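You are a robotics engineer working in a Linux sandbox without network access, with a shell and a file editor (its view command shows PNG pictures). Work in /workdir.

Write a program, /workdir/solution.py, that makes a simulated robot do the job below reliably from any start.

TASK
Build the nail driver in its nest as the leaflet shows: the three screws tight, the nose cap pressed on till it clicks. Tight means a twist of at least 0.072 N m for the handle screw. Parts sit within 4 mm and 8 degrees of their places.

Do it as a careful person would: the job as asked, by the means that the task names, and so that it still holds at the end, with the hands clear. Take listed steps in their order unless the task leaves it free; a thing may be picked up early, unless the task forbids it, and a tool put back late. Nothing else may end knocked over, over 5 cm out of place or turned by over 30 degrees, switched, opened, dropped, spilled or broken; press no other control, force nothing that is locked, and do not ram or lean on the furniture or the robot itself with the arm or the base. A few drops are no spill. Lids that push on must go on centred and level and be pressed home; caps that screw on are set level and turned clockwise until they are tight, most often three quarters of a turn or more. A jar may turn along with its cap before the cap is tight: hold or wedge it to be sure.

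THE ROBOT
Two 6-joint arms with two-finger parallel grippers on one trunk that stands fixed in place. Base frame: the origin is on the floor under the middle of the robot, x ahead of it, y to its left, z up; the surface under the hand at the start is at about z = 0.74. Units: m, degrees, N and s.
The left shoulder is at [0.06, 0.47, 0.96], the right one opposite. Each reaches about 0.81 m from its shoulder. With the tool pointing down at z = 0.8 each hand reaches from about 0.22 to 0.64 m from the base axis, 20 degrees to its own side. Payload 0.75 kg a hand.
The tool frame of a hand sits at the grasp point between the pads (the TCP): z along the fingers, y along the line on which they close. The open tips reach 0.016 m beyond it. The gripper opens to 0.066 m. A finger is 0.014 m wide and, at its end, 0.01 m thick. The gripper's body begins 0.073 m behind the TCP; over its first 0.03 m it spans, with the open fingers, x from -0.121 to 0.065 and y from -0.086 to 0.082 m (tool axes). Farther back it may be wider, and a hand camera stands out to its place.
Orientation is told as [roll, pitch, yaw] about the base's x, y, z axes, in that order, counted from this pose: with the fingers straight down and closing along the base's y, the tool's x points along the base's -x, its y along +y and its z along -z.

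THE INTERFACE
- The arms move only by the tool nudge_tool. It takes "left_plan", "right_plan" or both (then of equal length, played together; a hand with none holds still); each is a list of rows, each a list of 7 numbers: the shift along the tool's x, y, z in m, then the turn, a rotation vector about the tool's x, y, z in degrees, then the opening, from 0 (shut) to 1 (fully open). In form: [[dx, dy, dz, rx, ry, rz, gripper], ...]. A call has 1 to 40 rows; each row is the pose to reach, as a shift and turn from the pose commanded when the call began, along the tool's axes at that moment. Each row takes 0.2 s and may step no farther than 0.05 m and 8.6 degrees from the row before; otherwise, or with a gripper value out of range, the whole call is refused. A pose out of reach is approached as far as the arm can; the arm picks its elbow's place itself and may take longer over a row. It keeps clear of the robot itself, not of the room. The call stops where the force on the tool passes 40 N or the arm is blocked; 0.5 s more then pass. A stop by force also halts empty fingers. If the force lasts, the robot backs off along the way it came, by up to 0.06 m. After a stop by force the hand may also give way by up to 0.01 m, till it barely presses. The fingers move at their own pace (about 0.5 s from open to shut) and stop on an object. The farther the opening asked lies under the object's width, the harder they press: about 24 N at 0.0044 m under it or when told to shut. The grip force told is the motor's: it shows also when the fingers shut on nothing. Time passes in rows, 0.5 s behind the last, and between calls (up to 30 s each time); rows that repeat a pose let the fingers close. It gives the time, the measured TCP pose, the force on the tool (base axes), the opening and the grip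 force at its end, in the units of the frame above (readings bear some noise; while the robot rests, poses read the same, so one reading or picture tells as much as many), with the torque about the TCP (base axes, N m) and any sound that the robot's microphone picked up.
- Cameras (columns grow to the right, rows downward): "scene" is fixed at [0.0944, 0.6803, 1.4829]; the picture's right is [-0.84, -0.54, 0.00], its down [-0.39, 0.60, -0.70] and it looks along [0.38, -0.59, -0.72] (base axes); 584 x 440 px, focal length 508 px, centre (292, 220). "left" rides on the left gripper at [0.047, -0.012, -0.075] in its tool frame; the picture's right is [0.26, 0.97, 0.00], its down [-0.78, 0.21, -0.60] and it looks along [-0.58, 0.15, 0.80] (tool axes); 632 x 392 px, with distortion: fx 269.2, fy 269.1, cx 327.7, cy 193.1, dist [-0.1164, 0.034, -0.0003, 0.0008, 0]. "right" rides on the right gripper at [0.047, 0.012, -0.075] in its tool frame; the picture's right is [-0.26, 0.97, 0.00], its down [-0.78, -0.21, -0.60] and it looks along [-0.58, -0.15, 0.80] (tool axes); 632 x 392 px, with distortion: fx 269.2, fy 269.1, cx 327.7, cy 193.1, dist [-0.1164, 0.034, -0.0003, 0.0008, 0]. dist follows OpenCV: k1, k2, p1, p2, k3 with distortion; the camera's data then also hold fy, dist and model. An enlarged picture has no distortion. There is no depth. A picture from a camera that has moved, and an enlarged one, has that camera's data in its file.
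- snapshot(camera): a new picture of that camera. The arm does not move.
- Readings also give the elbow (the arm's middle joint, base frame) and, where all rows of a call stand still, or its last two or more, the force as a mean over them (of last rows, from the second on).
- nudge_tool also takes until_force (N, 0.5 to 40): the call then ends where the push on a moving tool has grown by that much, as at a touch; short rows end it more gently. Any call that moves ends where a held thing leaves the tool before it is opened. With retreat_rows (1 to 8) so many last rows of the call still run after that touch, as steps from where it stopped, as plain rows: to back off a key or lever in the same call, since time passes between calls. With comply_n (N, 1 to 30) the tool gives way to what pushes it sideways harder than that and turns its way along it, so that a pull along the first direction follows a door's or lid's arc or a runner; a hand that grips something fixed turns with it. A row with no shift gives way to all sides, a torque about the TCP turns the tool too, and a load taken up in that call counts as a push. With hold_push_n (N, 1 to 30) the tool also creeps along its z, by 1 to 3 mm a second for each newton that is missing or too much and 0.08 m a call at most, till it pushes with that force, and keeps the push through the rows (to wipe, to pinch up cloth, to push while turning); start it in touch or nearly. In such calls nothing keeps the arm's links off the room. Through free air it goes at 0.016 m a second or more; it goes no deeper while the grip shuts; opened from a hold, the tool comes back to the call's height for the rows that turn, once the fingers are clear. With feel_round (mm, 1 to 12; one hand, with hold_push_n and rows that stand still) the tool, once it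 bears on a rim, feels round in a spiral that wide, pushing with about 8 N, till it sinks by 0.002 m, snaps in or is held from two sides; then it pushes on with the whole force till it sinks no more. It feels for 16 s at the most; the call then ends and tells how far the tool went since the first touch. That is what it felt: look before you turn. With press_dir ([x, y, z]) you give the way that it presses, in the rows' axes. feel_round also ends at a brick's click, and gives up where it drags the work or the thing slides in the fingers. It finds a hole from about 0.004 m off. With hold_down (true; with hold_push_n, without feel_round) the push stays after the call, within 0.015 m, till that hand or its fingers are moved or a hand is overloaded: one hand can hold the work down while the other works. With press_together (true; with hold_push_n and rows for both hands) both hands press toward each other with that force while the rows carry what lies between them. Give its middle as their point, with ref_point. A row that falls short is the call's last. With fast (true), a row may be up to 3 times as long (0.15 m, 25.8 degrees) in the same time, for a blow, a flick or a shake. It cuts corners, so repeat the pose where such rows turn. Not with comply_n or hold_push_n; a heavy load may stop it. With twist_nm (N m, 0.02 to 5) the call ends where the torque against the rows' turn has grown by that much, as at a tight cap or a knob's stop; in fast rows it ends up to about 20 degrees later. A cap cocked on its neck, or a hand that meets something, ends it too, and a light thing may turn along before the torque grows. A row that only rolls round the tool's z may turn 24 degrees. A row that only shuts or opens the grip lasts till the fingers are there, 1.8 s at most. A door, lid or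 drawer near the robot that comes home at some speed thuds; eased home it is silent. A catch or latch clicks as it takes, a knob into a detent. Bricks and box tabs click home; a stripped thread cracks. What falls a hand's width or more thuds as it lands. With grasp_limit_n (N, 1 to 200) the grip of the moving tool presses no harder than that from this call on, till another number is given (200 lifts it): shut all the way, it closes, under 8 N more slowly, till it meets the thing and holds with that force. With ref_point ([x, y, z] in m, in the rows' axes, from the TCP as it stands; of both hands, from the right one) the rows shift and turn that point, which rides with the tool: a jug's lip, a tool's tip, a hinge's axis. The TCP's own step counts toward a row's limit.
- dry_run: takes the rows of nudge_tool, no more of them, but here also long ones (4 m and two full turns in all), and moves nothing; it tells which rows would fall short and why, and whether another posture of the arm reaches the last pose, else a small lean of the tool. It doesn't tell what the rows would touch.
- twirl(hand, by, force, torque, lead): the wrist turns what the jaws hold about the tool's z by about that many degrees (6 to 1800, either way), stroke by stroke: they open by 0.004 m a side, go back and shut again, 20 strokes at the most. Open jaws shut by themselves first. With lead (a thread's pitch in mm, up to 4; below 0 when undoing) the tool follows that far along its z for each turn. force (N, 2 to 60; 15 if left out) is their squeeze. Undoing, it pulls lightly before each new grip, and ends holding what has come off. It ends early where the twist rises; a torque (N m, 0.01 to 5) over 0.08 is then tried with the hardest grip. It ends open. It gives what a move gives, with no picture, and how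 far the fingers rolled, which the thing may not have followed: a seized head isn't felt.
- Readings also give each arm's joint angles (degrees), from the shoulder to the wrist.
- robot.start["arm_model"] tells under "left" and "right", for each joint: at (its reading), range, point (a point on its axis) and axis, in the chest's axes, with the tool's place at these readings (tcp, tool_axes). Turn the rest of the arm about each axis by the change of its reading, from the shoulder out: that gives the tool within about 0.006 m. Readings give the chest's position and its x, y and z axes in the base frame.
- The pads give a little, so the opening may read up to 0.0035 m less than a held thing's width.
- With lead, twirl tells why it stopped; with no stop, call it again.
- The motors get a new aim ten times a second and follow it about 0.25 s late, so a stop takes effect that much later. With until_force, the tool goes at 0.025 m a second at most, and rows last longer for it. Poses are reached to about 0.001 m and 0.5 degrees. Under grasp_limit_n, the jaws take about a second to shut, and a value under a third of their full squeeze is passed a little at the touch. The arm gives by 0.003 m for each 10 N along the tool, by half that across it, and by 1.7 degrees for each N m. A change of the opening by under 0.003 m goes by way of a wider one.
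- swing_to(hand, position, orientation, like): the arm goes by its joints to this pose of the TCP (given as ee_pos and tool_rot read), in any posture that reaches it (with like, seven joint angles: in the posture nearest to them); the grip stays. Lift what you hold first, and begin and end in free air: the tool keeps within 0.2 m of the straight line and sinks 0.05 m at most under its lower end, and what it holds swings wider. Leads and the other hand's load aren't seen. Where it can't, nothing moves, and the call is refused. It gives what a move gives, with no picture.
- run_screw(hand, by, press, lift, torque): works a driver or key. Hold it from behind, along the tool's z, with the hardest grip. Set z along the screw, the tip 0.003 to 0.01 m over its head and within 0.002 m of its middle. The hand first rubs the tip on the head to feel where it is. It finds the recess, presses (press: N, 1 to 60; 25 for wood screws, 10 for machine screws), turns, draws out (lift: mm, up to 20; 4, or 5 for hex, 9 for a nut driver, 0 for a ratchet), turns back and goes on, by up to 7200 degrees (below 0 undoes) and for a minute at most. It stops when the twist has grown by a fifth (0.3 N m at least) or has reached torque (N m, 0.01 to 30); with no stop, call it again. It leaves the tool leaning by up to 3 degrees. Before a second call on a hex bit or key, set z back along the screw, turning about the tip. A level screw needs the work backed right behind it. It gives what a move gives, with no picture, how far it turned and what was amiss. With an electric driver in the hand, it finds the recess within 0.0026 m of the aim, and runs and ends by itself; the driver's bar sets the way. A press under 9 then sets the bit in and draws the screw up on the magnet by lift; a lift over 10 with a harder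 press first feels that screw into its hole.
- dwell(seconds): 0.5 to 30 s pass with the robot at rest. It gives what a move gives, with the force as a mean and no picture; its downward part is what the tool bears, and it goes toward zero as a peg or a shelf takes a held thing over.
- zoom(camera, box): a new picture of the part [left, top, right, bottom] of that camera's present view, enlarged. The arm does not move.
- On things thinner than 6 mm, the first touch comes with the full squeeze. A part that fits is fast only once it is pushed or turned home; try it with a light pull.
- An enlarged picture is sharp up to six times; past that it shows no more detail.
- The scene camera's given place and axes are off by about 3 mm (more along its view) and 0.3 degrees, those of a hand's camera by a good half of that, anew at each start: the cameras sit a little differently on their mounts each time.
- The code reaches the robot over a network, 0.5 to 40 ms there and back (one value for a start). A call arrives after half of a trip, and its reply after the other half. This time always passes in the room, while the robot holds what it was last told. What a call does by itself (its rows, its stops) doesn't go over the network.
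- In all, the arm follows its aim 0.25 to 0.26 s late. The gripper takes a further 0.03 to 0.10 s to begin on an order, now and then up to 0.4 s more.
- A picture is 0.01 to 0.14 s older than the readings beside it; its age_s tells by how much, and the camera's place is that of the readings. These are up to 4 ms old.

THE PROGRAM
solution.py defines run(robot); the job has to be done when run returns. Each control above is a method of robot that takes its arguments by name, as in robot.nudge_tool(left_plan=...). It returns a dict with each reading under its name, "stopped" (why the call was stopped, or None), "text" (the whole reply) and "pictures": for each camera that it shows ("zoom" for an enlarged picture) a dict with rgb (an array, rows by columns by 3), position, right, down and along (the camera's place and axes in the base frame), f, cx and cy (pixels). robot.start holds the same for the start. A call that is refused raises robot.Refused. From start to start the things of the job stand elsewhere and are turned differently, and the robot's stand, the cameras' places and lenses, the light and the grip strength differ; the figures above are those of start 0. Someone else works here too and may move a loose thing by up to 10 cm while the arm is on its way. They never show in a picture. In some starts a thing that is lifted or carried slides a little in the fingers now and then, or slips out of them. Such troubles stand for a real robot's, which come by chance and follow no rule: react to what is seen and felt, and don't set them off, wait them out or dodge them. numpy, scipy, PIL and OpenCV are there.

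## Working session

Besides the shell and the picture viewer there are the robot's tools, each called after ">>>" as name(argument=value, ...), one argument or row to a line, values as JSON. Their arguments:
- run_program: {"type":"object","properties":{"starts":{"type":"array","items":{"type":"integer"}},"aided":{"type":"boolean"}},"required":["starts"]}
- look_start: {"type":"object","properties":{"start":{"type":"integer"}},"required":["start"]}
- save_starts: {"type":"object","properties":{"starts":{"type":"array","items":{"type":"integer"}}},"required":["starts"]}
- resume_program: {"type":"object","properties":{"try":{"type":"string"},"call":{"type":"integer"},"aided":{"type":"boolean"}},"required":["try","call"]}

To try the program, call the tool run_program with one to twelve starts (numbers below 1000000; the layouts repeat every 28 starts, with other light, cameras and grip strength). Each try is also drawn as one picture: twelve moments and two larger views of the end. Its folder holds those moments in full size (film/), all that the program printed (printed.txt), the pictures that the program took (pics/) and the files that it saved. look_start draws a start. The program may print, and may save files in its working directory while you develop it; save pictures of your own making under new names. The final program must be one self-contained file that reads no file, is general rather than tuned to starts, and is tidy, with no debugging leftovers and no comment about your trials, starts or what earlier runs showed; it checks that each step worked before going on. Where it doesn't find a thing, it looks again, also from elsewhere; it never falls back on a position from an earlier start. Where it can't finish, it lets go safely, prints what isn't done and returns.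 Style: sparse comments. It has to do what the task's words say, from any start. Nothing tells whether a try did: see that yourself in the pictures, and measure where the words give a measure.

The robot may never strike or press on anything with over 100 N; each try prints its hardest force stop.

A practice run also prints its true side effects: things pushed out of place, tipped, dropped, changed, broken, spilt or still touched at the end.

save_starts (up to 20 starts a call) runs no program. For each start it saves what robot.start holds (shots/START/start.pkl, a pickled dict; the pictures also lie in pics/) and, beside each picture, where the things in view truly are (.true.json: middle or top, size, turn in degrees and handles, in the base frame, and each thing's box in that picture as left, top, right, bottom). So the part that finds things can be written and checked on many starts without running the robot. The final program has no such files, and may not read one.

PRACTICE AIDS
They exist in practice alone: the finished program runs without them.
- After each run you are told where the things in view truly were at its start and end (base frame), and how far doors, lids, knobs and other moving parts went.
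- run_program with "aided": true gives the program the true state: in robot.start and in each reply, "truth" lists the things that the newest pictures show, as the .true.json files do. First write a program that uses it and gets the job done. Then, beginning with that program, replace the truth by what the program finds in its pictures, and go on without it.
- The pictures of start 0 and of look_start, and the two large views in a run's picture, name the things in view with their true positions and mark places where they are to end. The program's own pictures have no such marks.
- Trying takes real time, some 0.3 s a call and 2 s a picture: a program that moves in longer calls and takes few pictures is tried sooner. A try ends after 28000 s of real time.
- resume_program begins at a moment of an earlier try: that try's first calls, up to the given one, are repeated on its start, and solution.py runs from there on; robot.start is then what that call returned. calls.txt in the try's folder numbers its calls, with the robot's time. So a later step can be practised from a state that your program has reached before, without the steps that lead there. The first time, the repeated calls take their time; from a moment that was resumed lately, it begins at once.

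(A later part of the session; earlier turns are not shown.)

```bash
cd /workdir; cat src/d_arm.py | sed -n 60,258p; ls tools; cat tools/main.py; cat tools/build*.py 2>/dev/null | head -80
```

```text
    def read(self, reply):
        self.angles = np.delete(reply[self.name + '_joint angles'], 2) * DEG
        self.width = reply[self.name + '_grip_width'] / MM
        return reply

    @property
    def joints(self):
        return self.angles + self.offsets

    @property
    def pose(self):
        return self.forward(self.joints)

    def links(self, q):
        waist = rot(Z * self.side * q[0])
        fore = waist @ rot(Y * (q[1] + q[2]))
        return waist @ rot(Y * q[1]), fore, fore @ rot(Z * self.side * q[3]) @ rot(Y * q[4]) @ rot(Z * self.side * q[5])

    def forward(self, q):
        upper, fore, tool = self.links(q)
        return frame(tool, self.shoulder + upper @ UPPER + FORE * fore[:, 2] + HAND * tool[:, 2])

    def forearm(self, T):
        return frame(self.links(self.inverse(T))[1], T[:3, 3] - HAND * T[:3, 2])

    def body(self, T):
        """Points on the hand, the forearm and what is held."""
        return np.vstack([apply(T, HAND_POINTS), apply(self.forearm(T), FOREARM_POINTS)]
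                         + ([apply(T @ self.hold, self.held.points)] if self.held else []))

    def stretch(self, T):
        return norm(T[..., :3, 3] - HAND * T[..., :3, 2] - self.shoulder, axis=-1)

    def inverse(self, T):
        """The joint angles for a pose, or for the nearest one within reach."""
        wrist = T[:3, 3] - HAND * T[:3, 2] - self.shoulder
        upper, bend = norm(UPPER), np.arctan2(UPPER[0], UPPER[2])
        elbow = np.arccos((min(norm(wrist), STRETCH + 0.003) ** 2 - upper ** 2 - FORE ** 2) / (2 * upper * FORE))
        lift = np.arccos(unit(wrist)[2]) - np.arctan2(FORE * np.sin(elbow), upper + FORE * np.cos(elbow)) - bend
        waist = np.arctan2(wrist[1], wrist[0])
        M = (rot(Z * waist) @ rot(Y * (lift + elbow + bend))).T @ T[:3, :3]
        return np.array([self.side * waist, lift, elbow + bend, self.side * np.arctan2(M[1, 2], M[0, 2]),
                         np.arccos(np.clip(M[2, 2], -1, 1)), self.side * np.arctan2(M[2, 1], -M[2, 0])])

    def reaches(self, T, margin=0, beyond=0.0):
        wrist = T[:3, 3] - HAND * T[:3, 2]
        if not 0.18 < self.stretch(T) < STRETCH + beyond or (wrist[0] < 0.2 - 3 * beyond and abs(wrist[1]) < 0.35):
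            return False
        q = self.inverse(T) - self.offsets
        return bool((np.minimum(q - LOWEST, HIGHEST - q) > margin * DEG * np.array([1, 0.2, 1, 1, 1, 1])).all())

    def strain(self, T):
        """How awkward tool poses are; infinite out of reach."""
        stretch, lean = self.stretch(T), np.arccos(np.clip(-T[..., 2, 2], -1, 1)) / DEG
        cost = (lean / 35) ** 2 + (np.maximum(stretch - 0.555, 0) / 0.02) ** 2 + 15 * (stretch < FOLDED)
        return np.where((stretch < STRETCH - 0.007) & (lean < 75), cost, np.inf)

    def lead(self, q, way, force=np.zeros(3)):
        """How far the command must lie beyond the joints to move them this way (0: to stay) against a force."""
        upper, fore, tool = self.links(q)
        axes = np.array([self.side * Z, upper[:, 1], upper[:, 1], self.side * fore[:, 2],
                         fore @ rot(Z * self.side * q[3]) @ Y, self.side * tool[:, 2]])
        levers = HAND * tool[:, 2] + np.outer([1, 1, 1, 0, 0, 0], FORE * fore[:, 2])
        levers[:2] += upper @ UPPER
        torque = np.sum(axes * np.cross(levers, force + self.load * Z), axis=1)
        out = np.sin(q[1] + 0.2) - 0.7
        sag = np.r_[0, -1.42 - 1.1 * out, -0.25, 0.5 * axes[3:] @ np.cross(tool[:, 2], Z)]
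        friction = np.array([0.16, 1.2 + 0.6 * out, 0.5, 0.17, 0.3, 0.3])
        return (sag + way * friction + GIVE * torque) * DEG + self.learned[np.int32(way), np.arange(6)]

    def settle(self):
        """Makes the commanded pose known again, without moving."""
        aim = self.angles + self.lead(self.joints, np.zeros(6))
        T = self.forward(aim)
        try:
            reply = self.read(self.robot.swing_to(
                hand=self.name, position=T[:3, 3].tolist(),
                orientation=Rotation.from_matrix(T[:3, :3] @ DOWN).as_euler('xyz', degrees=True).tolist()))
        except self.robot.Refused:
            log('REFUSED')
            return
        self.aim, self.adrift = (self.angles, True) if reply['stopped'] else (aim, False)

    def steps(self, a, b):
        """Joint angles from a to b, in steps that are short enough for rows."""
        d = untwist(inv(self.forward(a)) @ self.forward(b))
        n = int(max(norm(d[:3]) / 0.045, norm(d[3:]) / (7.8 * DEG))) + 1
        if n == 1:
            return [b]
        points = np.linspace(a, b, n + 1)
        return sum((self.steps(*pair) for pair in zip(points, points[1:])), [])

    def play(self, aims, **options):
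        """Sends commanded joint angles."""
        start, steps = self.pose, sum((self.steps(*pair) for pair in zip([self.aim, *aims], aims)), [])
        for first in range(0, len(steps), 40):
            back = inv(self.forward(self.aim))
            rows = [untwist(back @ self.forward(q)) for q in steps[first:first + 40]]
            plan = [[*d[:3], *d[3:] / DEG, self.opening / SPAN] for d in rows]
            reply = self.read(self.robot.nudge_tool(**{self.name + '_plan': plan}, **options))
            self.aim = steps[first:first + 40][-1]
            self.clicked |= 'snap' in reply['text'] or 'click' in reply['text']
            if reply['stopped'] or 'out of reach' in reply['text'] or 'would meet' in reply['text']:
                log('STOP', reply['stopped'], '%.3f' % self.stretch(self.pose), said(reply))
                self.aim, self.adrift = self.angles, True
                break
        if self.held and self.width < self.held_width - 3:
            part, self.held, self.load = self.held, None, 0.0
            part.trail = np.array([apply(T @ self.hold, part.shape.middle) for T in (start, self.pose)])
            raise Lost('the %s has left the fingers' % part.name)
        return reply

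    def follow(self, path, free=True, force=None, seconds=0.4, bearing=np.zeros(3)):
        """Moves along a list of joint angles, ends with a push if asked, and rests with the joints unstrained."""
        aims, way, anchor = [], np.zeros(6), self.joints
        for q in path:
            moved = abs(q - anchor) > NOTICED
            way = np.where(moved, np.sign(q - anchor), way)
            if not aims:
                aims.append(anchor + self.lead(anchor, way))
            anchor = np.where(moved, q, anchor)
            aims.append(q + self.lead(q, way, bearing))
        if force is not None:
            aims += [q + self.lead(q, way, force * t) for t in (0.25, 0.5, 0.75, 1)]
        aims += aims[-1:] * round(seconds / 0.2) + [q + self.lead(q, np.zeros(6))]
        reply = self.play(np.array(aims) - self.offsets)
        if free and self.adrift:
            self.settle()
        elif free:
            miss = np.clip(q - self.joints, -0.5 * DEG, 0.5 * DEG) * abs(way)
            self.learned[np.int32(way), np.arange(6)] += 0.25 * miss
            self.learned = np.clip(self.learned, -LEEWAY, LEEWAY)
            self.learned[0] = self.learned[1:].mean(axis=0)
        return reply

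    def straight(self, goal, step=0.012, start=None):
        start = self.pose if start is None else start
        move, spin = goal[:3, 3] - start[:3, 3], rotvec(goal[:3, :3] @ start[:3, :3].T)
        n = int(max(norm(move) / step, norm(spin) / (5 * DEG))) + 1
        return [self.inverse(frame(rot(spin * t) @ start[:3, :3], start[:3, 3] + move * t))
                for t in np.arange(1, n + 1) / n]

    def sweep(self, goal, start=None):
        """A path by the joints, with the hand's height changing evenly."""
        start = self.pose if start is None else start
        a, b = self.inverse(start), self.inverse(goal)
        n = int(max(norm(goal[:3, 3] - start[:3, 3]) / 0.03, abs(b - a).max() / (6 * DEG))) + 1
        path = []
        for t in np.arange(1, n + 1) / n:
            T = self.forward(a + (b - a) * t)
            T[2, 3] = max(T[2, 3], start[2, 3] + (goal[2, 3] - start[2, 3]) * t)
            path.append(self.inverse(T))
        return path

    def miss(self, goal):
        """How far, in mm, the fingertips or the held part's leading point are from where this pose puts them."""
        point = apply(self.hold, self.held.lead) if self.held else TIP * MM
        return (apply(goal, point) - apply(self.pose, point)) / MM

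    def go(self, goal, within=np.inf, step=0.012):
        """Goes straight through free air to a pose, and corrects until it is `within` so many mm."""
        for _ in range(5):
            if not self.follow(self.straight(goal, step))['stopped'] and norm(self.miss(goal) * (1, 1, 0.6)) < within:
                break

    def feel(self, goal, step=0.004):
        """Goes slowly toward a pose, as far as what it meets lets it."""
        self.follow(self.straight(goal, step), False)

    def rub(self, goal):
        """Circles wider and wider round a pose with a light push; tells whether what is held has slipped in."""
        height = self.pose[2, 3]
        for radius in (1.5, 2.3, 3.1, 3.9, 4.8):
            ring = np.vstack([circle(-MM * Z, radius * MM, Z, 10)] * 2)[:14]
            poses = [frame(p=p) @ goal @ turn(Z, np.sin(1.1 * k + 3 * radius)) for k, p in enumerate(ring)]
            self.follow([self.inverse(T) for T in poses], False, seconds=0.2, bearing=-1.5 * Z)
            log('rub', radius, (self.pose - goal)[:3, 3] / MM, '%.1f' % ((height - self.pose[2, 3]) / MM))
            if self.pose[2, 3] < height - 1.6 * MM:
                return True
        return False

    def push(self, goal, force, seconds):
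        """Goes to a pose, presses on what the hand meets there, and eases off again."""
        return self.follow([self.inverse(goal)], False, force, seconds)

    def grip(self, opening, **options):
        self.opening = float(np.clip(opening, 0, SPAN))
        return self.play([self.aim] * 3, **options)

    def take(self, part, hold):
        self.held, self.hold, self.held_width, self.load = part, hold, self.width, part.weight
        self.clicked = False

    def let_go(self, gap):
        self.held, self.load = None, 0.0
        self.grip(self.held_width + 2 + gap)

    def picture(self, box):
        return self.robot.zoom(camera=self.name, box=[int(v) for v in box])['pictures']['zoom']
brief.sh
build.sh
dev.py
ed.py
feas.py
harness.py
heads.py
keys.pkl
keys.py
kin.py
lay.py
lint.py
lint2.py
main.py
main_dev.py
main_exp.py
main_exp2.py
mock.py
mont.py
part.sh
replay.py
sdev.py
seg.sh
sum.py
t_inspect.py
tidy.py
vdev.py
viz.py


def run(robot):
    cv2.setNumThreads(1)
    builder = Builder(robot)
    for step in (builder.build, builder.leave):
        try:
            step()
        except Exception as error:
            print('Stopped:', error)
    print('\n'.join('Not done: ' + step for step in builder.undone()) or 'The nail driver is built.')
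```

```bash
cd /workdir; for d in runs/04[2-5]_start*; do [ -f $d/log.txt ] && awk -v d=$d '/PLAN button spring/{s=1} /TRUTH button spring/{if(s) print d, $0} /PLAN button \(/{p=1} p&&/step|TRUTH button/{print "   ", substr($0,1,170)} /TRUTH button (True|False|None)/{p=0}' $d/log.txt; done | head -90
```

```text
runs/042_start196 506 2596s TRUTH button spring True [-0.73 -0.    0.  ] T[0, 1, -1] t90 y180.0
    533 2694s step 3 [-0.86 -0.47 -1.67] high 0.9 2.3 [0.79 0.59] [-0.08  0.07 -0.07  0.65 -2.43 -0.2 ] T[7, 1, 11] t2 y-90.0
    536 2706s step 3 [0.82 0.27 0.18] high -0.9 0.5 [0.68 0.43] [-0.09  0.02  0.53  0.07  3.   -0.1 ] T[-2, 1, 10] t3 y-90.0
    539 2721s step 3 [ 0.08 -0.11 -1.43] high 0.9 1.9 [0.72 0.37] [ 0.02  0.11  0.23  0.05  2.51 -0.06] T[-1, 1, 2] t2 y-90.0
    545 2748s TRUTH button True [1.73 0.   0.  ] T[0, 1, 0] t9 y-90.0
runs/042_start197 510 2420s TRUTH button spring True [-0.15  0.    0.  ] T[-1, 0, -1] t90 y-180.0
    556 2592s step 3 [ 1.64 -0.64  0.97] high -1.1 -0.8 [0.88 0.36] [ 0.14 -0.14 -0.71  0.04  0.89  0.16] T[5, 0, 8] t2 y-90.0
    559 2607s step 3 [ 1.61 -1.34  1.22] high -1.4 -1.1 [0.85 0.32] [-0.09  0.01  0.39  0.3  -0.23 -0.16] T[-3, 0, 9] t1 y-89.0
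    562 2625s step 3 [-2.83 -2.37 -6.85] high 6.5 7.1 [0.91 0.38] [-0.1   0.04  0.06 -0.13  0.32  0.46] T[1, 2, 7] t3 y-90.0
    566 2658s step 5 [ 1.   -0.65 -2.18] high 2.1 2.3 [0.85 0.36] [ 0.    0.09  0.03  0.24 -0.22 -0.08] T[-2, 1, 3] t1 y-90.0
    572 2694s TRUTH button True [ 0.74 -0.    0.  ] T[-1, 1, 0] t6 y-90.0
runs/042_start200 335 1850s TRUTH button spring True [-0.85  0.    0.  ] T[0, 1, 0] t89 y177.0
    363 1947s step 3 [ 0.79 -0.82 -0.37] high -0.1 0.8 [0.76 0.61] [-0.06 -0.   -0.66 -0.5  -2.02  0.  ] T[6, 2, 10] t1 y-90.0
    366 1963s step 3 [0.46 0.87 2.33] high -3.0 -1.6 [0.8  0.58] [ 0.26  0.06  0.78  0.16  2.75 -0.09] T[-2, 0, 7] t3 y-90.0
    369 1980s step 3 [ 0.52 -0.34 -1.32] high 1.1 1.5 [0.71 0.44] [-0.01 -0.17 -0.4   0.25 -0.69 -0.56] T[-2, 1, 2] t1 y-90.0
    375 2006s TRUTH button True [0.1 0.  0. ] T[-1, 1, 0] t4 y-90.0
runs/042_start204 383 2007s TRUTH button spring True [0.09 0.   0.  ] T[0, 1, -1] t90 y1.0
    430 2153s step 3 [-0.5  -1.42 -1.48] high 1.4 1.6 [0.77 0.5 ] [ 0.08 -0.02  0.1   0.24  0.4   0.17] T[7, 2, 11] t0 y-90.0
    433 2166s step 3 [-1.19 -1.58 -1.89] high 1.4 2.3 [0.72 0.48] [-0.22 -0.04 -0.26 -0.13 -1.58  0.05] T[0, 2, 11] t1 y-90.0
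    436 2178s step 3 [-0.68 -0.65 -6.65] high 6.3 7.0 [0.69 0.53] [ 0.16  0.02 -0.26 -0.22  1.74 -0.31] T[-1, 2, 7] t3 y-90.0
    440 2200s step 5 [-0.52 -0.31 -1.4 ] high 0.3 2.5 [0.71 0.39] [0.2  0.03 0.33 0.24 5.42 0.03] T[0, 1, 1] t1 y-90.0
    446 2219s TRUTH button True [ 0.21 -0.    0.  ] T[0, 1, 0] t4 y-90.0
runs/042_start205 412 2140s TRUTH button spring True [1.27 0.   0.  ] T[1, -1, -1] t90 y-179.0
    436 2221s step 3 [ 1.26 -0.02 -2.75] high 2.0 3.5 [0.71 0.39] [-0.    0.01 -0.06  0.21 -3.79 -0.18] T[4, 0, 14] t2 y-88.0
    439 2231s step 5 [ 0.65  0.6  -1.05] high 0.1 2.0 [0.64 0.5 ] [ 0.47  0.23 -1.07 -0.58  4.16 -0.42] T[5, -1, 11] t4 y-88.0
    442 2241s step 3 [ 0.52 -0.66 -1.85] high 1.3 2.3 [0.59 0.47] [ 0.42  0.13 -0.49 -0.49 -2.04 -0.05] T[-2, 0, 12] t2 y-89.0
    445 2254s step 3 [ 2.24 -3.68 -8.81] high 6.5 11.2 [0.65 0.61] [ 0.28  0.23 -0.26 -0.67  9.27 -0.35] T[-3, 3, 9] t8 y-89.0
    457 2363s step 3 [ 1.34 -0.4  -4.04] high 3.8 4.4 [0.71 0.57] [ 0.05  0.19  0.12 -0.46  0.61 -0.38] T[6, 0, 13] t2 y-90.0
    465 2396s step 3 [-0.96 -0.68  1.45] high -1.5 -1.3 [0.67 0.55] [-0.03  0.1  -0.03 -0.4  -0.09 -0.16] T[8, 1, 8] t2 y-90.0
    468 2412s step 3 [-1.39  0.81 -0.04] high -0.2 0.2 [0.71 0.6 ] [ 0.02  0.1  -0.31 -0.05 -0.21 -0.09] T[0, -1, 9] t2 y-91.0
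    471 2429s step 3 [-0.48 -0.55  0.5 ] high -1.0 0.1 [0.74 0.6 ] [-0.1  -0.08  0.46 -0.48  1.87  0.02] T[-1, 0, 0] t0 y-91.0
    477 2463s TRUTH button True [-0.75  0.    0.  ] T[-2, 0, 0] t0 y-92.0
runs/042_start208 364 2012s TRUTH button spring True [-0.38  0.    0.  ] T[1, 0, -1] t90 y-179.0
    383 2080s step 3 [ 0.1  -1.12  1.24] high -2.4 -0.1 [0.75 0.46] [ 0.1  -0.07 -0.71 -0.19 -5.4   0.18] T[7, 2, 8] t3 y-90.0
    386 2092s step 3 [ 0.39 -0.88 -1.36] high 1.3 1.5 [0.69 0.5 ] [ 0.03  0.02  0.02 -0.23  0.31 -0.19] T[-1, 2, 11] t2 y-90.0
    389 2103s step 3 [-0.92 -1.33 -6.38] high 5.3 7.4 [0.65 0.54] [ 0.33 -0.09 -0.4   0.54  5.32  0.34] T[0, 2, 7] t7 y-90.0
    395 2143s step 5 [-0.84 -0.22 -2.14] high 0.5 3.9 [0.75 0.33] [ 0.23  0.04  0.22 -0.38  7.29  0.11] T[0, 2, 3] t5 y-90.0
    401 2188s step 7 [ 0.55 -0.39 -0.27] high -0.7 1.2 [0.77 0.37] [ 0.39  0.03 -0.5  -0.01  4.51 -0.05] T[-1, 2, 0] t2 y-90.0
    407 2210s TRUTH button True [-0.81  0.    0.  ] T[-1, 2, 0] t0 y-90.0
runs/042_start212 484 2413s TRUTH button spring True [2.8 0.  0. ] T[3, 1, 0] t89 y177.0
    512 2524s step 3 [-1.63 -0.39 -0.94] high 0.8 1.0 [0.91 0.4 ] [ 0.13 -0.08 -0.33  0.19  0.03 -0.04] T[8, 0, 10] t2 y-90.0
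    515 2535s step 3 [-1.42 -1.95 -2.42] high 2.1 2.7 [0.87 0.55] [-0.35  0.11  0.65 -0.61  0.65 -0.51] T[1, 2, 12] t2 y-90.0
    518 2548s step 5 [0.83 0.41 1.16] high -1.4 -0.9 [0.86 0.5 ] [ 0.15  0.   -0.24  0.33 -0.5   0.29] T[-1, 0, 9] t1 y-90.0
    521 2563s step 3 [-0.65 -1.17 -0.72] high 0.6 0.9 [0.86 0.31] [ 0.21 -0.14 -0.41  0.21 -0.15 -0.01] T[0, 1, 1] t2 y-90.0
    527 2588s TRUTH button True [0.81 0.   0.  ] T[0, 1, 0] t5 y-90.0
runs/043_start226 315 948s TRUTH button spring True [-0.35  0.    0.  ] T[0, 0, -1] t90 y-180.0
    334 995s step 3 [-1.23 -0.12 -0.31] high -1.3 1.8 [0.72 0.6 ] [-0.16 -0.28 -1.92  0.47  6.71  0.2 ] T[8, 0, 9] t4 y-91.0
    337 1009s step 3 [ 0.4  -0.8   1.17] high -2.6 0.2 [0.86 0.46] [-0.05 -0.34  1.81 -0.07 -6.79 -0.03] T[-2, 1, 9] t3 y-90.0
    340 1023s step 3 [-2.95 -2.46 -6.59] high 6.4 6.7 [0.85 0.44] [-0.01 -0.04  0.06  0.14  0.03 -0.02] T[2, 2, 8] t4 y-90.0
    344 1039s step 5 [-0.26 -0.73 -0.27] high -1.3 1.8 [0.86 0.68] [-0.33 -0.14 -1.55 -0.08  6.21 -1.  ] T[-1, 1, 0] t3 y-90.0
    350 1056s TRUTH button True [-1.11  0.    0.  ] T[-1, 1, 0] t0 y-90.0
runs/043_start229 387 1141s TRUTH button spring True [1.09 0.   0.  ] T[0, 1, -1] t90 y0.0
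    408 1193s step 3 [-1.08 -0.84 -0.57] high -0.2 1.5 [0.9  0.61] [ 0.31 -0.1  -0.6  -2.18 -0.01 -1.57] T[7, 1, 9] t2 y-90.0
    411 1199s step 3 [-1.12 -0.98 -1.43] high 1.2 1.7 [0.85 0.62] [ 0.09 -0.02  0.01  0.3   0.64 -0.41] T[-1, 1, 10] t4 y-91.0
    414 1206s step 3 [-0.31  0.1  -0.65] high 0.2 1.1 [0.87 0.5 ] [-0.47 -0.02  0.53 -0.38 -2.53  0.53] T[-1, 0, 0] t4 y-91.0
    420 1221s TRUTH button True [-0.8 -0.   0. ] T[-1, 0, 0] t0 y-91.0
runs/043_start238 379 1072s TRUTH button spring True [3.26 0.   0.  ] T[2, 1, -1] t90 y180.0
    410 1129s step 3 [ 2.18 -0.06  0.81] high -1.1 -0.4 [0.8  0.49] [ 0.21 -0.15 -0.26 -0.13 -0.6   0.03] T[4, 0, 9] t2 y-90.0
    413 1135s step 3 [-0.02  0.27 -1.36] high 1.3 1.4 [0.8 0.6] [ 0.03  0.03  0.07  0.38 -0.11 -0.41] T[-2, 0, 11] t3 y-90.0
    416 1148s step 3 [-0.04  0.25 -1.17] high 1.0 1.3 [0.84 0.49] [ 0.55 -0.3  -1.16  0.55 -0.14  0.08] T[-2, 0, 1] t3 y-90.0
    422 1164s TRUTH button True [-1.55  0.    0.  ] T[-2, 0, 0] t0 y-90.0
runs/043_start239 362 1090s TRUTH button spring True [-1.38  0.    0.  ] T[1, 0, -1] t90 y-1.0
    387 1140s step 3 [ 0.21 -1.4  -0.81] high 0.7 0.9 [0.74 0.51] [ 0.02 -0.04  0.    0.46 -0.26 -0.18] T[6, 2, 10] t2 y-90.0
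    390 1151s step 3 [ 1.45 -1.53 -1.29] high 1.3 1.3 [0.71 0.46] [ 0.13 -0.13 -0.22  0.47 -0.11  0.14] T[-3, 1, 11] t1 y-90.0
    393 1160s step 3 [-0.35 -3.79 -6.99] high 6.6 7.5 [0.67 0.58] [ 0.43 -0.04 -0.73 -0.02  1.57  0.2 ] T[-1, 4, 7] t1 y-90.0
    397 1181s step 5 [ 0.53 -0.08 -0.44] high 0.2 0.7 [0.74 0.48] [ 0.24  0.01 -0.07 -0.32  0.76 -0.03] T[-1, 1, 0] t2 y-90.0
    403 1195s TRUTH button True [-0.3 -0.   0. ] T[0, 1, 0] t6 y-90.0
runs/043_start241 390 1082s TRUTH button spring True [1.43 0.   0.  ] T[-1, 0, -1] t90 y-180.0
    427 1159s step 3 [-1.49 -0.22 -3.91] high 3.8 4.0 [0.83 0.64] [ 0.08 -0.11 -0.12  0.13 -0.13 -0.12] T[8, 0, 13] t4 y-91.0
    438 1180s step 3 [-1.48 -0.93 -3.25] high 2.8 3.7 [0.84 0.57] [-0.22 -0.01 -0.18 -0.32  1.58 -0.24] T[7, 1, 13] t6 y-91.0
    446 1199s step 3 [-0.56  0.5   0.39] high -0.7 -0.1 [0.84 0.56] [ 0.05 -0.04 -0.21 -0.52  0.66  0.03] T[7, 0, 10] t4 y-91.0
    449 1205s step 3 [ 0.23 -2.47 -0.79] high 0.6 1.0 [0.79 0.58] [-0.07  0.01  0.07  0.25  0.15 -0.19] T[-2, 3, 11] t4 y-90.0
    452 1210s step 5 [-0.08  0.87 -0.12] high -0.1 0.3 [0.82 0.59] [ 0.1  -0.09 -0.17  0.61  0.18  0.57] T[-2, -1, 10] t4 y-91.0
    455 1218s step 3 [-0.52  0.17 -6.24] high 6.1 6.3 [0.82 0.7 ] [ 0.02  0.04 -0.02 -0.55 -0.24 -0.48] T[-1, 0, 7] t4 y-90.0
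    459 1233s step 5 [ 0.26 -0.57 -0.  ] high -0.1 0.2 [0.79 0.46] [-0.04 -0.02  0.08  0.02 -0.26  0.27] T[-2, 1, 1] t4 y-91.0
    465 1247s TRUTH button True [-1.24  0.    0.  ] T[-2, 1, 0] t0 y-91.0
runs/043_start242 335 954s TRUTH button spring True [-0.63  0.    0.  ] T[0, 1, -1] t90 y-180.0
    357 1009s step 3 [-0.27 -1.36  0.46] high -0.6 -0.3 [0.77 0.54] [ 0.01 -0.14 -0.2  -0.23 -0.15 -0.41] T[7, 1, 9] t4 y-91.0
    360 1020s step 3 [-0.55  0.4  -0.14] high 0.0 0.2 [0.74 0.55] [-0.01  0.09  0.17 -0.1   0.28  0.01] T[-1, 0, 9] t3 y-92.0
    363 1030s step 3 [-2.51 -0.5  -6.31] high 6.1 6.5 [0.73 0.61] [-0.11  0.04 -0.11 -0.39 -1.47 -0.13] T[1, 0, 7] t4 y-92.0
    367 1049s step 5 [-0.22 -0.48  0.3 ] high -0.6 -0.1 [0.73 0.53] [ 0.1   0.05 -0.05  0.07  0.39  0.1 ] T[-1, 0, 0] t3 y-92.0
    373 1065s TRUTH button True [-0.5  0.   0. ] T[-1, 0, 0] t0 y-91.0
runs/043_start245 467 1386s TRUTH button spring True [-0.16  0.    0.  ] T[1, 0, -1] t90 y180.0
    524 1501s step 3 [-1.03  1.62  1.78] high -2.1 -1.5 [0.67 0.31] [-0.22  0.16  0.19 -0.08  0.36  0.18] T[8, -1, 8] t1 y-91.0
    527 1507s step 3 [-1.19  0.15  1.06] high -1.4 -0.8 [0.6  0.36] [-0.06  0.14 -0.22  0.27  0.64  0.08] T[0, 0, 8] t2 y-91.0
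    530 1516s step 3 [-0.83  0.32  0.02] high -0.2 0.2 [0.54 0.29] [ 0.07 -0.12 -0.47 -0.2   0.58 -0.44] T[-1, 1, 0] t3 y-90.0
    546 1562s TRUTH button True [-0.14  0.    0.  ] T[-2, 1, 0] t0 y-90.0
runs/043_start246 430 1202s TRUTH button spring True [0.87 0.   0.  ] T[1, 1, -1] t90 y-4.0
    477 1291s step 3 [-0.51 -0.59  0.51] high -0.6 -0.4 [0.79 0.58] [-0.26 -0.12  0.3   0.05  0.32  0.26] T[7, 1, 8] t4 y-90.0
    480 1297s step 3 [-0.22 -0.29 -2.06] high 1.9 2.2 [0.84 0.66] [ 0.29  0.22 -0.4  -0.26 -0.61 -0.62] T[-1, 1, 11] t4 y-90.0
```

```bash
cd /workdir; cat tools/replay.py tools/t_inspect.py tools/build.sh tools/main_dev.py; grep -n "class Coil" -A28 src/b_shape.py; cat src/c_view.py
```

```text
# rebuilds the first look of a finished try from its saved pictures
exec(open('/workdir/tools/sdev.py').read())
import json,os
from PIL import Image
def pictures(d):
    out=[]
    for f in sorted(glob.glob(d+'/pics/*_zoom.json'),key=lambda f:int(os.path.basename(f).split('_')[0])):
        p=json.load(open(f));p['file']=f[:-4]+'png';out.append(p)
    return out
def toshot(B,p,prefer=None):
    C=campose(p);opts=[]
    for arm in B.arms:
        T=C@inv(Arm(Stub(),arm.name).mount);q=arm.inverse(T)
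        if arm.stretch(T)<.6 and arm.reaches(T,-3): opts.append((arm.strain(T)+(0 if prefer is None else 100*(arm is not prefer)),arm,q))
    _,arm,q=min(opts,key=lambda o:o[0])
    return Shot(arm,q,SPAN,{**p,'rgb':np.array(Image.open(p['file']).convert('RGB'))})
def relook(d):
    B=Builder(Stub());P=pictures(d)
    # the overview: 9 left shots, 9+2 right shots; then 6 right and 6 left near views
    for k,p in enumerate(P[:20]): B.shots.append(toshot(B,p,B.left if k<9 else B.right))
    for arm in B.arms: B.find_fingers(arm,B.shots)
    S=Survey(B,B.shots);B.edge=S.table_edge();B.nest.pose=S.find_nest()
    for k in S.best_views(NEST,B.nest.pose,12): B.sight_nest(B.shots[k])
    S=Survey(B,B.shots);B.leaflet.pose,B.driver.pose=S.find_leaflet(),S.find_driver();B.rack.pose=B.driver.pose
    for k,p in enumerate(P[20:32]):
        s=toshot(B,p,B.right if k<6 else B.left);B.shots.append(s);B.sight_nest(s)
    B.board.pose=Survey(B,B.shots).find_board()
    for p in B.parts:
        if p.cradled: p.pose=B.board.pose@p.cradle
        elif p in B.halves: p.pose=Survey(B,B.shots).find_part(p)
    B.stand.pose=Survey(B,B.shots).find_stand()
    return B,P
# replays the logged close looks for small parts: python tools/t_inspect.py PART k n
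exec(open('/workdir/tools/sdev.py').read())
import re,os
def log(*a): pass
def show(*a): pass
NAME,K,NN=sys.argv[1],int(sys.argv[2]),int(sys.argv[3]);jobs=[]
for f in sorted(glob.glob('/workdir/runs/04[0-5]_start*/log.txt')):
    for l in open(f):
        m=re.search(r'inspect (%s) \[([^\]]*)\] (\d+) (\d\.\d\d) (?:\(array\(\[([^\]]*)\])?'%NAME,l)
        if m and m[5]: jobs.append((os.path.dirname(f),int(l.split()[0]),m[1],np.array(m[2].split(),float)*MM,float(m[4]),np.array(m[5].split(','),float)*MM))
B=Builder(Stub());B.recall=lambda v:v;B.nearer=lambda p:None;shapes={t.name:t.shape for t in B.things};t0=time.time();rows=[]
for d,n,name,point,old,where in jobs[K::NN]:
    recs=[pickle.load(open(g,'rb')) for g in sorted(glob.glob(d+'/v%04d_*.pkl'%n))]
    recs=[r for r in recs if r['fits'][0][0]==name and abs(r['fits'][0][2]-old)<.006]
    if not recs: continue
    part=next(p for p in B.parts if p.name==name)
    for t in B.things: t.pose=None;t.shape=shapes[t.name]
    views=[]
    for r in recs:
        bl=[]
        for t in B.things: t.pose=None
        for nm,T in r['blockers']:
            if isinstance(nm,str):
                t=next((t for t in B.things[::-1] if t.name==nm and t.pose is None),None)
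                if t is not None and t is not part: t.pose=T;bl.append((t.shape,T))
            else: bl.append((PALM if nm==99 else fingers(nm),T))
        views.append(View(dict(rgb=cv2.imdecode(r['rgb'],1),f=r['f'],cx=r['centre'][0]+.5,cy=r['centre'][1]+.5),r['pose'],bl))
    it=iter(views);B.shoot=lambda *a:next(it,None)
    s,p=B.inspect(part,point,False)
    dist=np.inf if p is None else norm(apply(p,part.shape.middle)-where)/MM
    rows.append((old,s,dist))
    if (old>.6)!=(s>.6) or (max(s,old)>.5 and (abs(s-old)>.06 or dist>2)): print(d.split('/')[-1],n,name,'old %.2f new %.2f moved %.1f'%(old,s,dist),flush=True)
r=np.array(rows);print(len(r),'old>.6',(r[:,0]>.6).sum(),'new>.6',(r[:,1]>.6).sum(),'mean diff',np.mean((r[:,1]-r[:,0])[r[:,0]>.6]),'%.0fs'%(time.time()-t0))
#!/bin/sh
cd /workdir; cat src/[a-y]_*.py "$@" > solution.py; python3 -m py_compile solution.py
def run(robot):
    cv2.setNumThreads(1)
    B=begin(robot,Builder)
    import re
    k=int(re.search(r'start(\d+)',os.getcwd())[1])
    DEV['short']=k in SHORT
    DEV['inner']=k in INNER
    try: B.build()
    except Abort: log('ABORT');return
    except Exception: log(traceback.format_exc())
    try: B.leave()
    except Exception: log(traceback.format_exc())
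    log('UNDONE',B.undone());print('UNDONE',B.undone()[:2]);checkpoint(B,'end')
    try: final()
    except Exception: log(traceback.format_exc())
SHORT=()
INNER=()
92:class Coil(Shape):
93-    """A spring, which shows in a different guise for each way that it may have rolled."""
94-
95-    def __init__(self, length, radius, wire, turns):
96-        super().__init__([lathe([(-length / 2, radius + wire), (length / 2, radius + wire)], STEEL)])
97-        a = np.linspace(0, 2 * np.pi * turns, 16 * turns + 1)
98-        self.line = np.c_[length * (a / a[-1] - 0.5), -radius * np.sin(a), radius * np.cos(a)] * MM
99-        self.wire = wire * MM
100-        self.guises = [Group([(self, turn(X, a))]) for a in range(0, 360, 90)]
101-
102-    def edges(self, T, step):
103-        eye, rows = inv(T)[:3, 3], dotted(self.line, WIRE, 1.5 * step)
104-        sights = rows[:, :3] - eye
105-        aside = unit(np.cross(sights, rows[:, 3:6])) * self.wire
106-        rows = np.vstack([np.c_[rows[:, :3] + s * aside, s * rows[:, 3:6], rows[:, 6:]] for s in (1, -1)])
107-        middles = unit(dotted(self.line, WIRE, self.wire / 2)[:, :3] - eye)
108-        gaps = cKDTree(middles).query(unit(rows[:, :3] - eye))[0] * norm(rows[:, :3] - eye, axis=1)
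109-        return rows[gaps > 0.9 * self.wire]
110-
111-
112-class Group:
113-    """Shapes that are looked for together, from (shape, pose) pairs."""
114-
115-    def __init__(self, members):
116-        self.members, self.guises = members, [self]
117-        self.corners = np.vstack([apply(T, shape.corners) for shape, T in members])
118-        self.middle = self.corners.mean(axis=0)
119-
120-

# ---------------------------------------------------------------- pictures

def agreement(fall, looks):
    """How well the falls of log RGB (points, colours, rows, columns) across edge points agree with their looks."""
    shown = np.einsum('ncvu,nc->nvu', fall, np.float32(looks[:, :3]))
    shown, plain = shown / (abs(shown) + 0.08), looks[:, 3] > 0
    contrast = np.sqrt(np.einsum('ncvu,ncvu->nvu', fall[plain], fall[plain]))
    shown[plain] += contrast / (contrast + 0.16) * (1 - np.maximum(shown[plain], 0))
    return shown


class View:
    """An undistorted picture, the camera's believed pose and what is known to block its sight."""

    def __init__(self, picture, pose, blockers=()):
        self.rgb = np.ascontiguousarray(picture['rgb'])
        self.f, self.centre = picture['f'], np.array([picture['cx'], picture['cy']]) - 0.5
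        self.size = np.array(self.rgb.shape[1::-1])
        self.pose = pose
        self.blockers = []
        for shape, T in blockers:
            uv = self.project(apply(T, shape.corners))
            self.blockers.append((shape, inv(T) @ pose, uv.min(axis=0) - 5, uv.max(axis=0) + 5))

    @property
    @lru_cache(6)
    def soft(self):
        return cv2.GaussianBlur(self.rgb.astype(np.float32), (0, 0), 0.7) + 10

    def pixels(self, P):
        """Pixels of points given in the camera's frame."""
        return self.centre + self.f * P[..., :2] / np.maximum(P[..., 2:], 1e-3)

    def project(self, P):
        return self.pixels(apply(inv(self.pose), P))

    def sample(self, pixels):
        pixels = np.float32(pixels)
        return cv2.remap(self.soft, pixels[..., 0], pixels[..., 1], cv2.INTER_LINEAR, borderMode=cv2.BORDER_REPLICATE)

    def free(self, P, subject=None):
        """Which points of the camera's frame are in the picture and not hidden by anything but the subject."""
        uv = self.pixels(P)
        ok = (P[:, 2] > 0.02) & (uv > 2).all(axis=1) & (uv < self.size - 3).all(axis=1)
        for shape, back, low, high in self.blockers:
            behind = ok & (uv > low).all(axis=1) & (uv < high).all(axis=1)
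            if shape is not subject and behind.any():
                nearer = P[behind] - 5 * MM * unit(P[behind])
                ok[behind] = ~shape.hides(back[:3, 3], apply(back, nearer), 0.7 * MM)
        return ok

    def edges(self, shape, T, gap=5):
        """Edge points of the shape at T (camera's frame), their pixels, outward normals and looks."""
        step, rows = gap * np.clip(apply(T, shape.corners)[:, 2].mean(), 0.07, 3) / self.f, []
        for member, M in shape.members:
            line = member.edges(T @ M, step)
            line = line[self.free(apply(T @ M, line[:, :3]), member)]
            rows.append(np.c_[apply(M, line[:, :3]), line[:, 3:6] @ M[:3, :3].T, line[:, 6:]])
        rows = np.vstack(rows)
        uv = self.pixels(apply(T, rows[:, :3]))
        along = unit(self.pixels(apply(T, rows[:, :3] + 1e-4 * rows[:, 3:6])) - uv)
        return rows[:, :3], uv, np.c_[-along[:, 1], along[:, 0]], rows[:, 6:]

    def strength(self, uv, normals, looks, offsets):
        """How well an edge shows at each offset along each normal."""
        at = uv[:, None] + offsets[..., None] * normals[:, None]
        inner, outer = self.sample(at - normals[:, None]), self.sample(at + normals[:, None])
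        fall, light = np.log(inner / outer), (inner + outer).sum(axis=2)
        shown, plain = np.einsum('nkc,nc->nk', fall, looks[:, :3]), looks[:, 3:]
        shown = np.where((shown.max(axis=1, keepdims=True) < 0.09) & (plain > 0), plain * norm(fall, axis=2), shown)
        return shown * light / light.mean(axis=1, keepdims=True)

    def fit(self, shape, pose, cov, reach=8, start=None):
        """Fits the shape's edges, with `pose` and `cov` as the prior.

        Gives the pose, its covariance and the share of the edges that were found.
        """
        prior, weight = inv(self.pose) @ pose, inv(cov)
        T = prior if start is None else inv(self.pose) @ start
        for wide in np.geomspace(reach, 2.5, 6):
            P, uv, normals, looks = self.edges(shape, T)
            if len(P) < 8:
                return pose, cov, 0.0
            offsets = np.arange(-np.ceil(wide) - 1, np.ceil(wide) + 1.1, 0.5)
            s = self.strength(uv, normals, looks, offsets)
            before, peak, after = s[:, :-2], s[:, 1:-1], s[:, 2:]
            merit = np.sqrt(np.maximum(peak, 0)) * (peak >= before) * (peak > after)
            pick = np.arange(len(P)), np.argmax(merit * np.exp(-(offsets[1:-1] / wide) ** 2), axis=1)
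            bend = np.maximum(2 * peak[pick] - before[pick] - after[pick], 1e-6)
            found = offsets[1:-1][pick[1]] + np.clip(0.25 * (after[pick] - before[pick]) / bend, -.5, .5)
            trust = np.clip((merit[pick] ** 2 - 0.02) / 0.08, 0, 1)
            goal = uv + found[:, None] * normals
            for _ in range(4):
                seen = apply(T, P)
                miss = np.sum((goal - self.pixels(seen)) * normals, axis=1)
                slope = np.c_[normals, -np.sum(normals * seen[:, :2], axis=1) / seen[:, 2]] * self.f / seen[:, 2:]
                slope = slope @ T[:3, :3]
                J = np.c_[slope, np.cross(P, slope)]
                w = trust / (1 + (miss / (0.3 * wide)) ** 2) ** 2 / max(2.0, len(P) / 60)
                info = weight + J.T @ (w[:, None] * J)
                T = T @ twist(np.linalg.solve(info, J.T @ (w * miss) - weight @ untwist(inv(prior) @ T)))
        return self.pose @ T, inv(info), float(np.mean(trust * (abs(miss) < 1.3)))

    def search(self, shape, poses, reach):
        """Slides each pose across the picture by up to `reach` pixels; gives the best one and where it slid to."""
        blur = max(1.0, reach / 14)
        n = int(reach / blur)
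        corners = np.clip(self.project(np.vstack([apply(T, shape.corners) for T in poses])), 0, self.size)
        near = 1 - 0.1 * np.sum((np.mgrid[-n:n + 1, -n:n + 1] / max(n, 1)) ** 2, axis=0)
        low = np.int32(np.clip(corners.min(axis=0) - reach - 4, 0, self.size - 8 * blur))
        high = np.int32(np.clip(corners.max(axis=0) + reach + 4, low + 8 * blur, self.size))
        crop = self.soft[low[1]:high[1], low[0]:high[0]]
        small = cv2.resize(crop, None, fx=1 / blur, fy=1 / blur, interpolation=cv2.INTER_AREA)
        small = cv2.GaussianBlur(np.log(small), (0, 0), 0.8)
        slopes = np.array([cv2.split(cv2.Sobel(small, -1, *d, ksize=1, scale=-0.5)) for d in ((1, 0), (0, 1))])
        slopes = np.pad(slopes, [(0, 0)] * 2 + [(n + 1, n + 2)] * 2)
        windows = np.lib.stride_tricks.sliding_window_view(slopes, (2 * n + 1,) * 2, (2, 3))
        results, gap = [], max(2.5 * blur, np.ptp(corners, axis=0).max() / 50)
        for pose in poses:
            T = inv(self.pose) @ pose
            P, uv, normals, looks = self.edges(shape, T, gap)
            u, v = (np.int32((uv - low + 0.5) / blur) + 1).T
            fall = np.einsum('dcnvu,nd->ncvu', windows[:, :, v, u], np.float32(normals))
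            score = agreement(fall, looks).sum(axis=0) * near
            v, u = np.unravel_index(np.argmax(score), score.shape)
            T[:2, 3] += np.array([u - n, v - n]) * blur * (apply(T, P)[:, 2].mean() if len(P) else 0) / self.f
            results.append((score.max() / (len(uv) + 10), pose, self.pose @ T))
        return max(results, key=lambda r: r[0])[1:]

    def sees(self, shape, pose):
        """The share of the shape's edges that are in sight."""
        T = inv(self.pose) @ pose
        if not self.free(apply(T, shape.corners), shape).any():
            return 0.0
        rows = shape.edges(T, np.ptp(shape.corners) / 20)
        return self.free(apply(T, rows[:, :3]), shape).sum() / max(len(rows), 1)

    def track(self, shape, poses, cov, reach):
        """Finds the shape within `reach` mm of one of these poses."""
        T = inv(self.pose) @ poses[0]
        depths = apply(T, self.edges(shape, T, 12)[0])[:, 2]
        pixels = reach * MM * self.f / max(depths.mean() if len(depths) else 0.2, 0.05)
        found = [(guise, *self.search(guise, poses, pixels)) for guise in shape.guises]
        fits = [self.fit(guise, pose, cov, max(5, pixels / 8), start) for guise, pose, start in found]
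        return max(fits, key=lambda fit: fit[2])

    def covered(self, solids):
        """The pixels that (solid, pose before the camera) pairs cover."""
        mask = np.zeros(self.rgb.shape[:2], np.float32)
        for solid, T in solids:
            seen = apply(T, solid.corners)
            if seen[:, 2].max() > 0.02:
                seen[:, 2] = np.maximum(seen[:, 2], 0.01)
                cv2.fillConvexPoly(mask, cv2.convexHull(np.int32(self.pixels(seen))), 1)
        return mask

    def shine(self, shape, pose):
        """How bright and streaked the shape's place is against its surroundings: chrome gives over 0, dark plastic less."""
        grey, mask = np.log(self.soft.mean(axis=2)), self.covered([(s, inv(self.pose) @ pose) for s in shape.solids])
        inside, rim, near, far = (cv2.dilate(mask, np.ones((n, n))) > 0 for n in (1, 5, 15, 31))
        if not (far & ~near).any():
            return 0.0
        streaks = cv2.morphologyEx(grey, cv2.MORPH_TOPHAT, np.ones((9, 9)))
        grey -= np.median(grey[far & ~near])
        return np.median(grey[inside]) + np.percentile(grey[rim], 97) + np.percentile(streaks[rim], 95)

    def clear(self):
        """The pixels that show nothing known, bare surfaces aside."""
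        known = [(solid, inv(back)) for shape, back, _, _ in self.blockers for solid in shape.solids[shape.surfaces:]]
        return np.uint8(1 - cv2.dilate(self.covered(known), np.ones((7, 7))))
```

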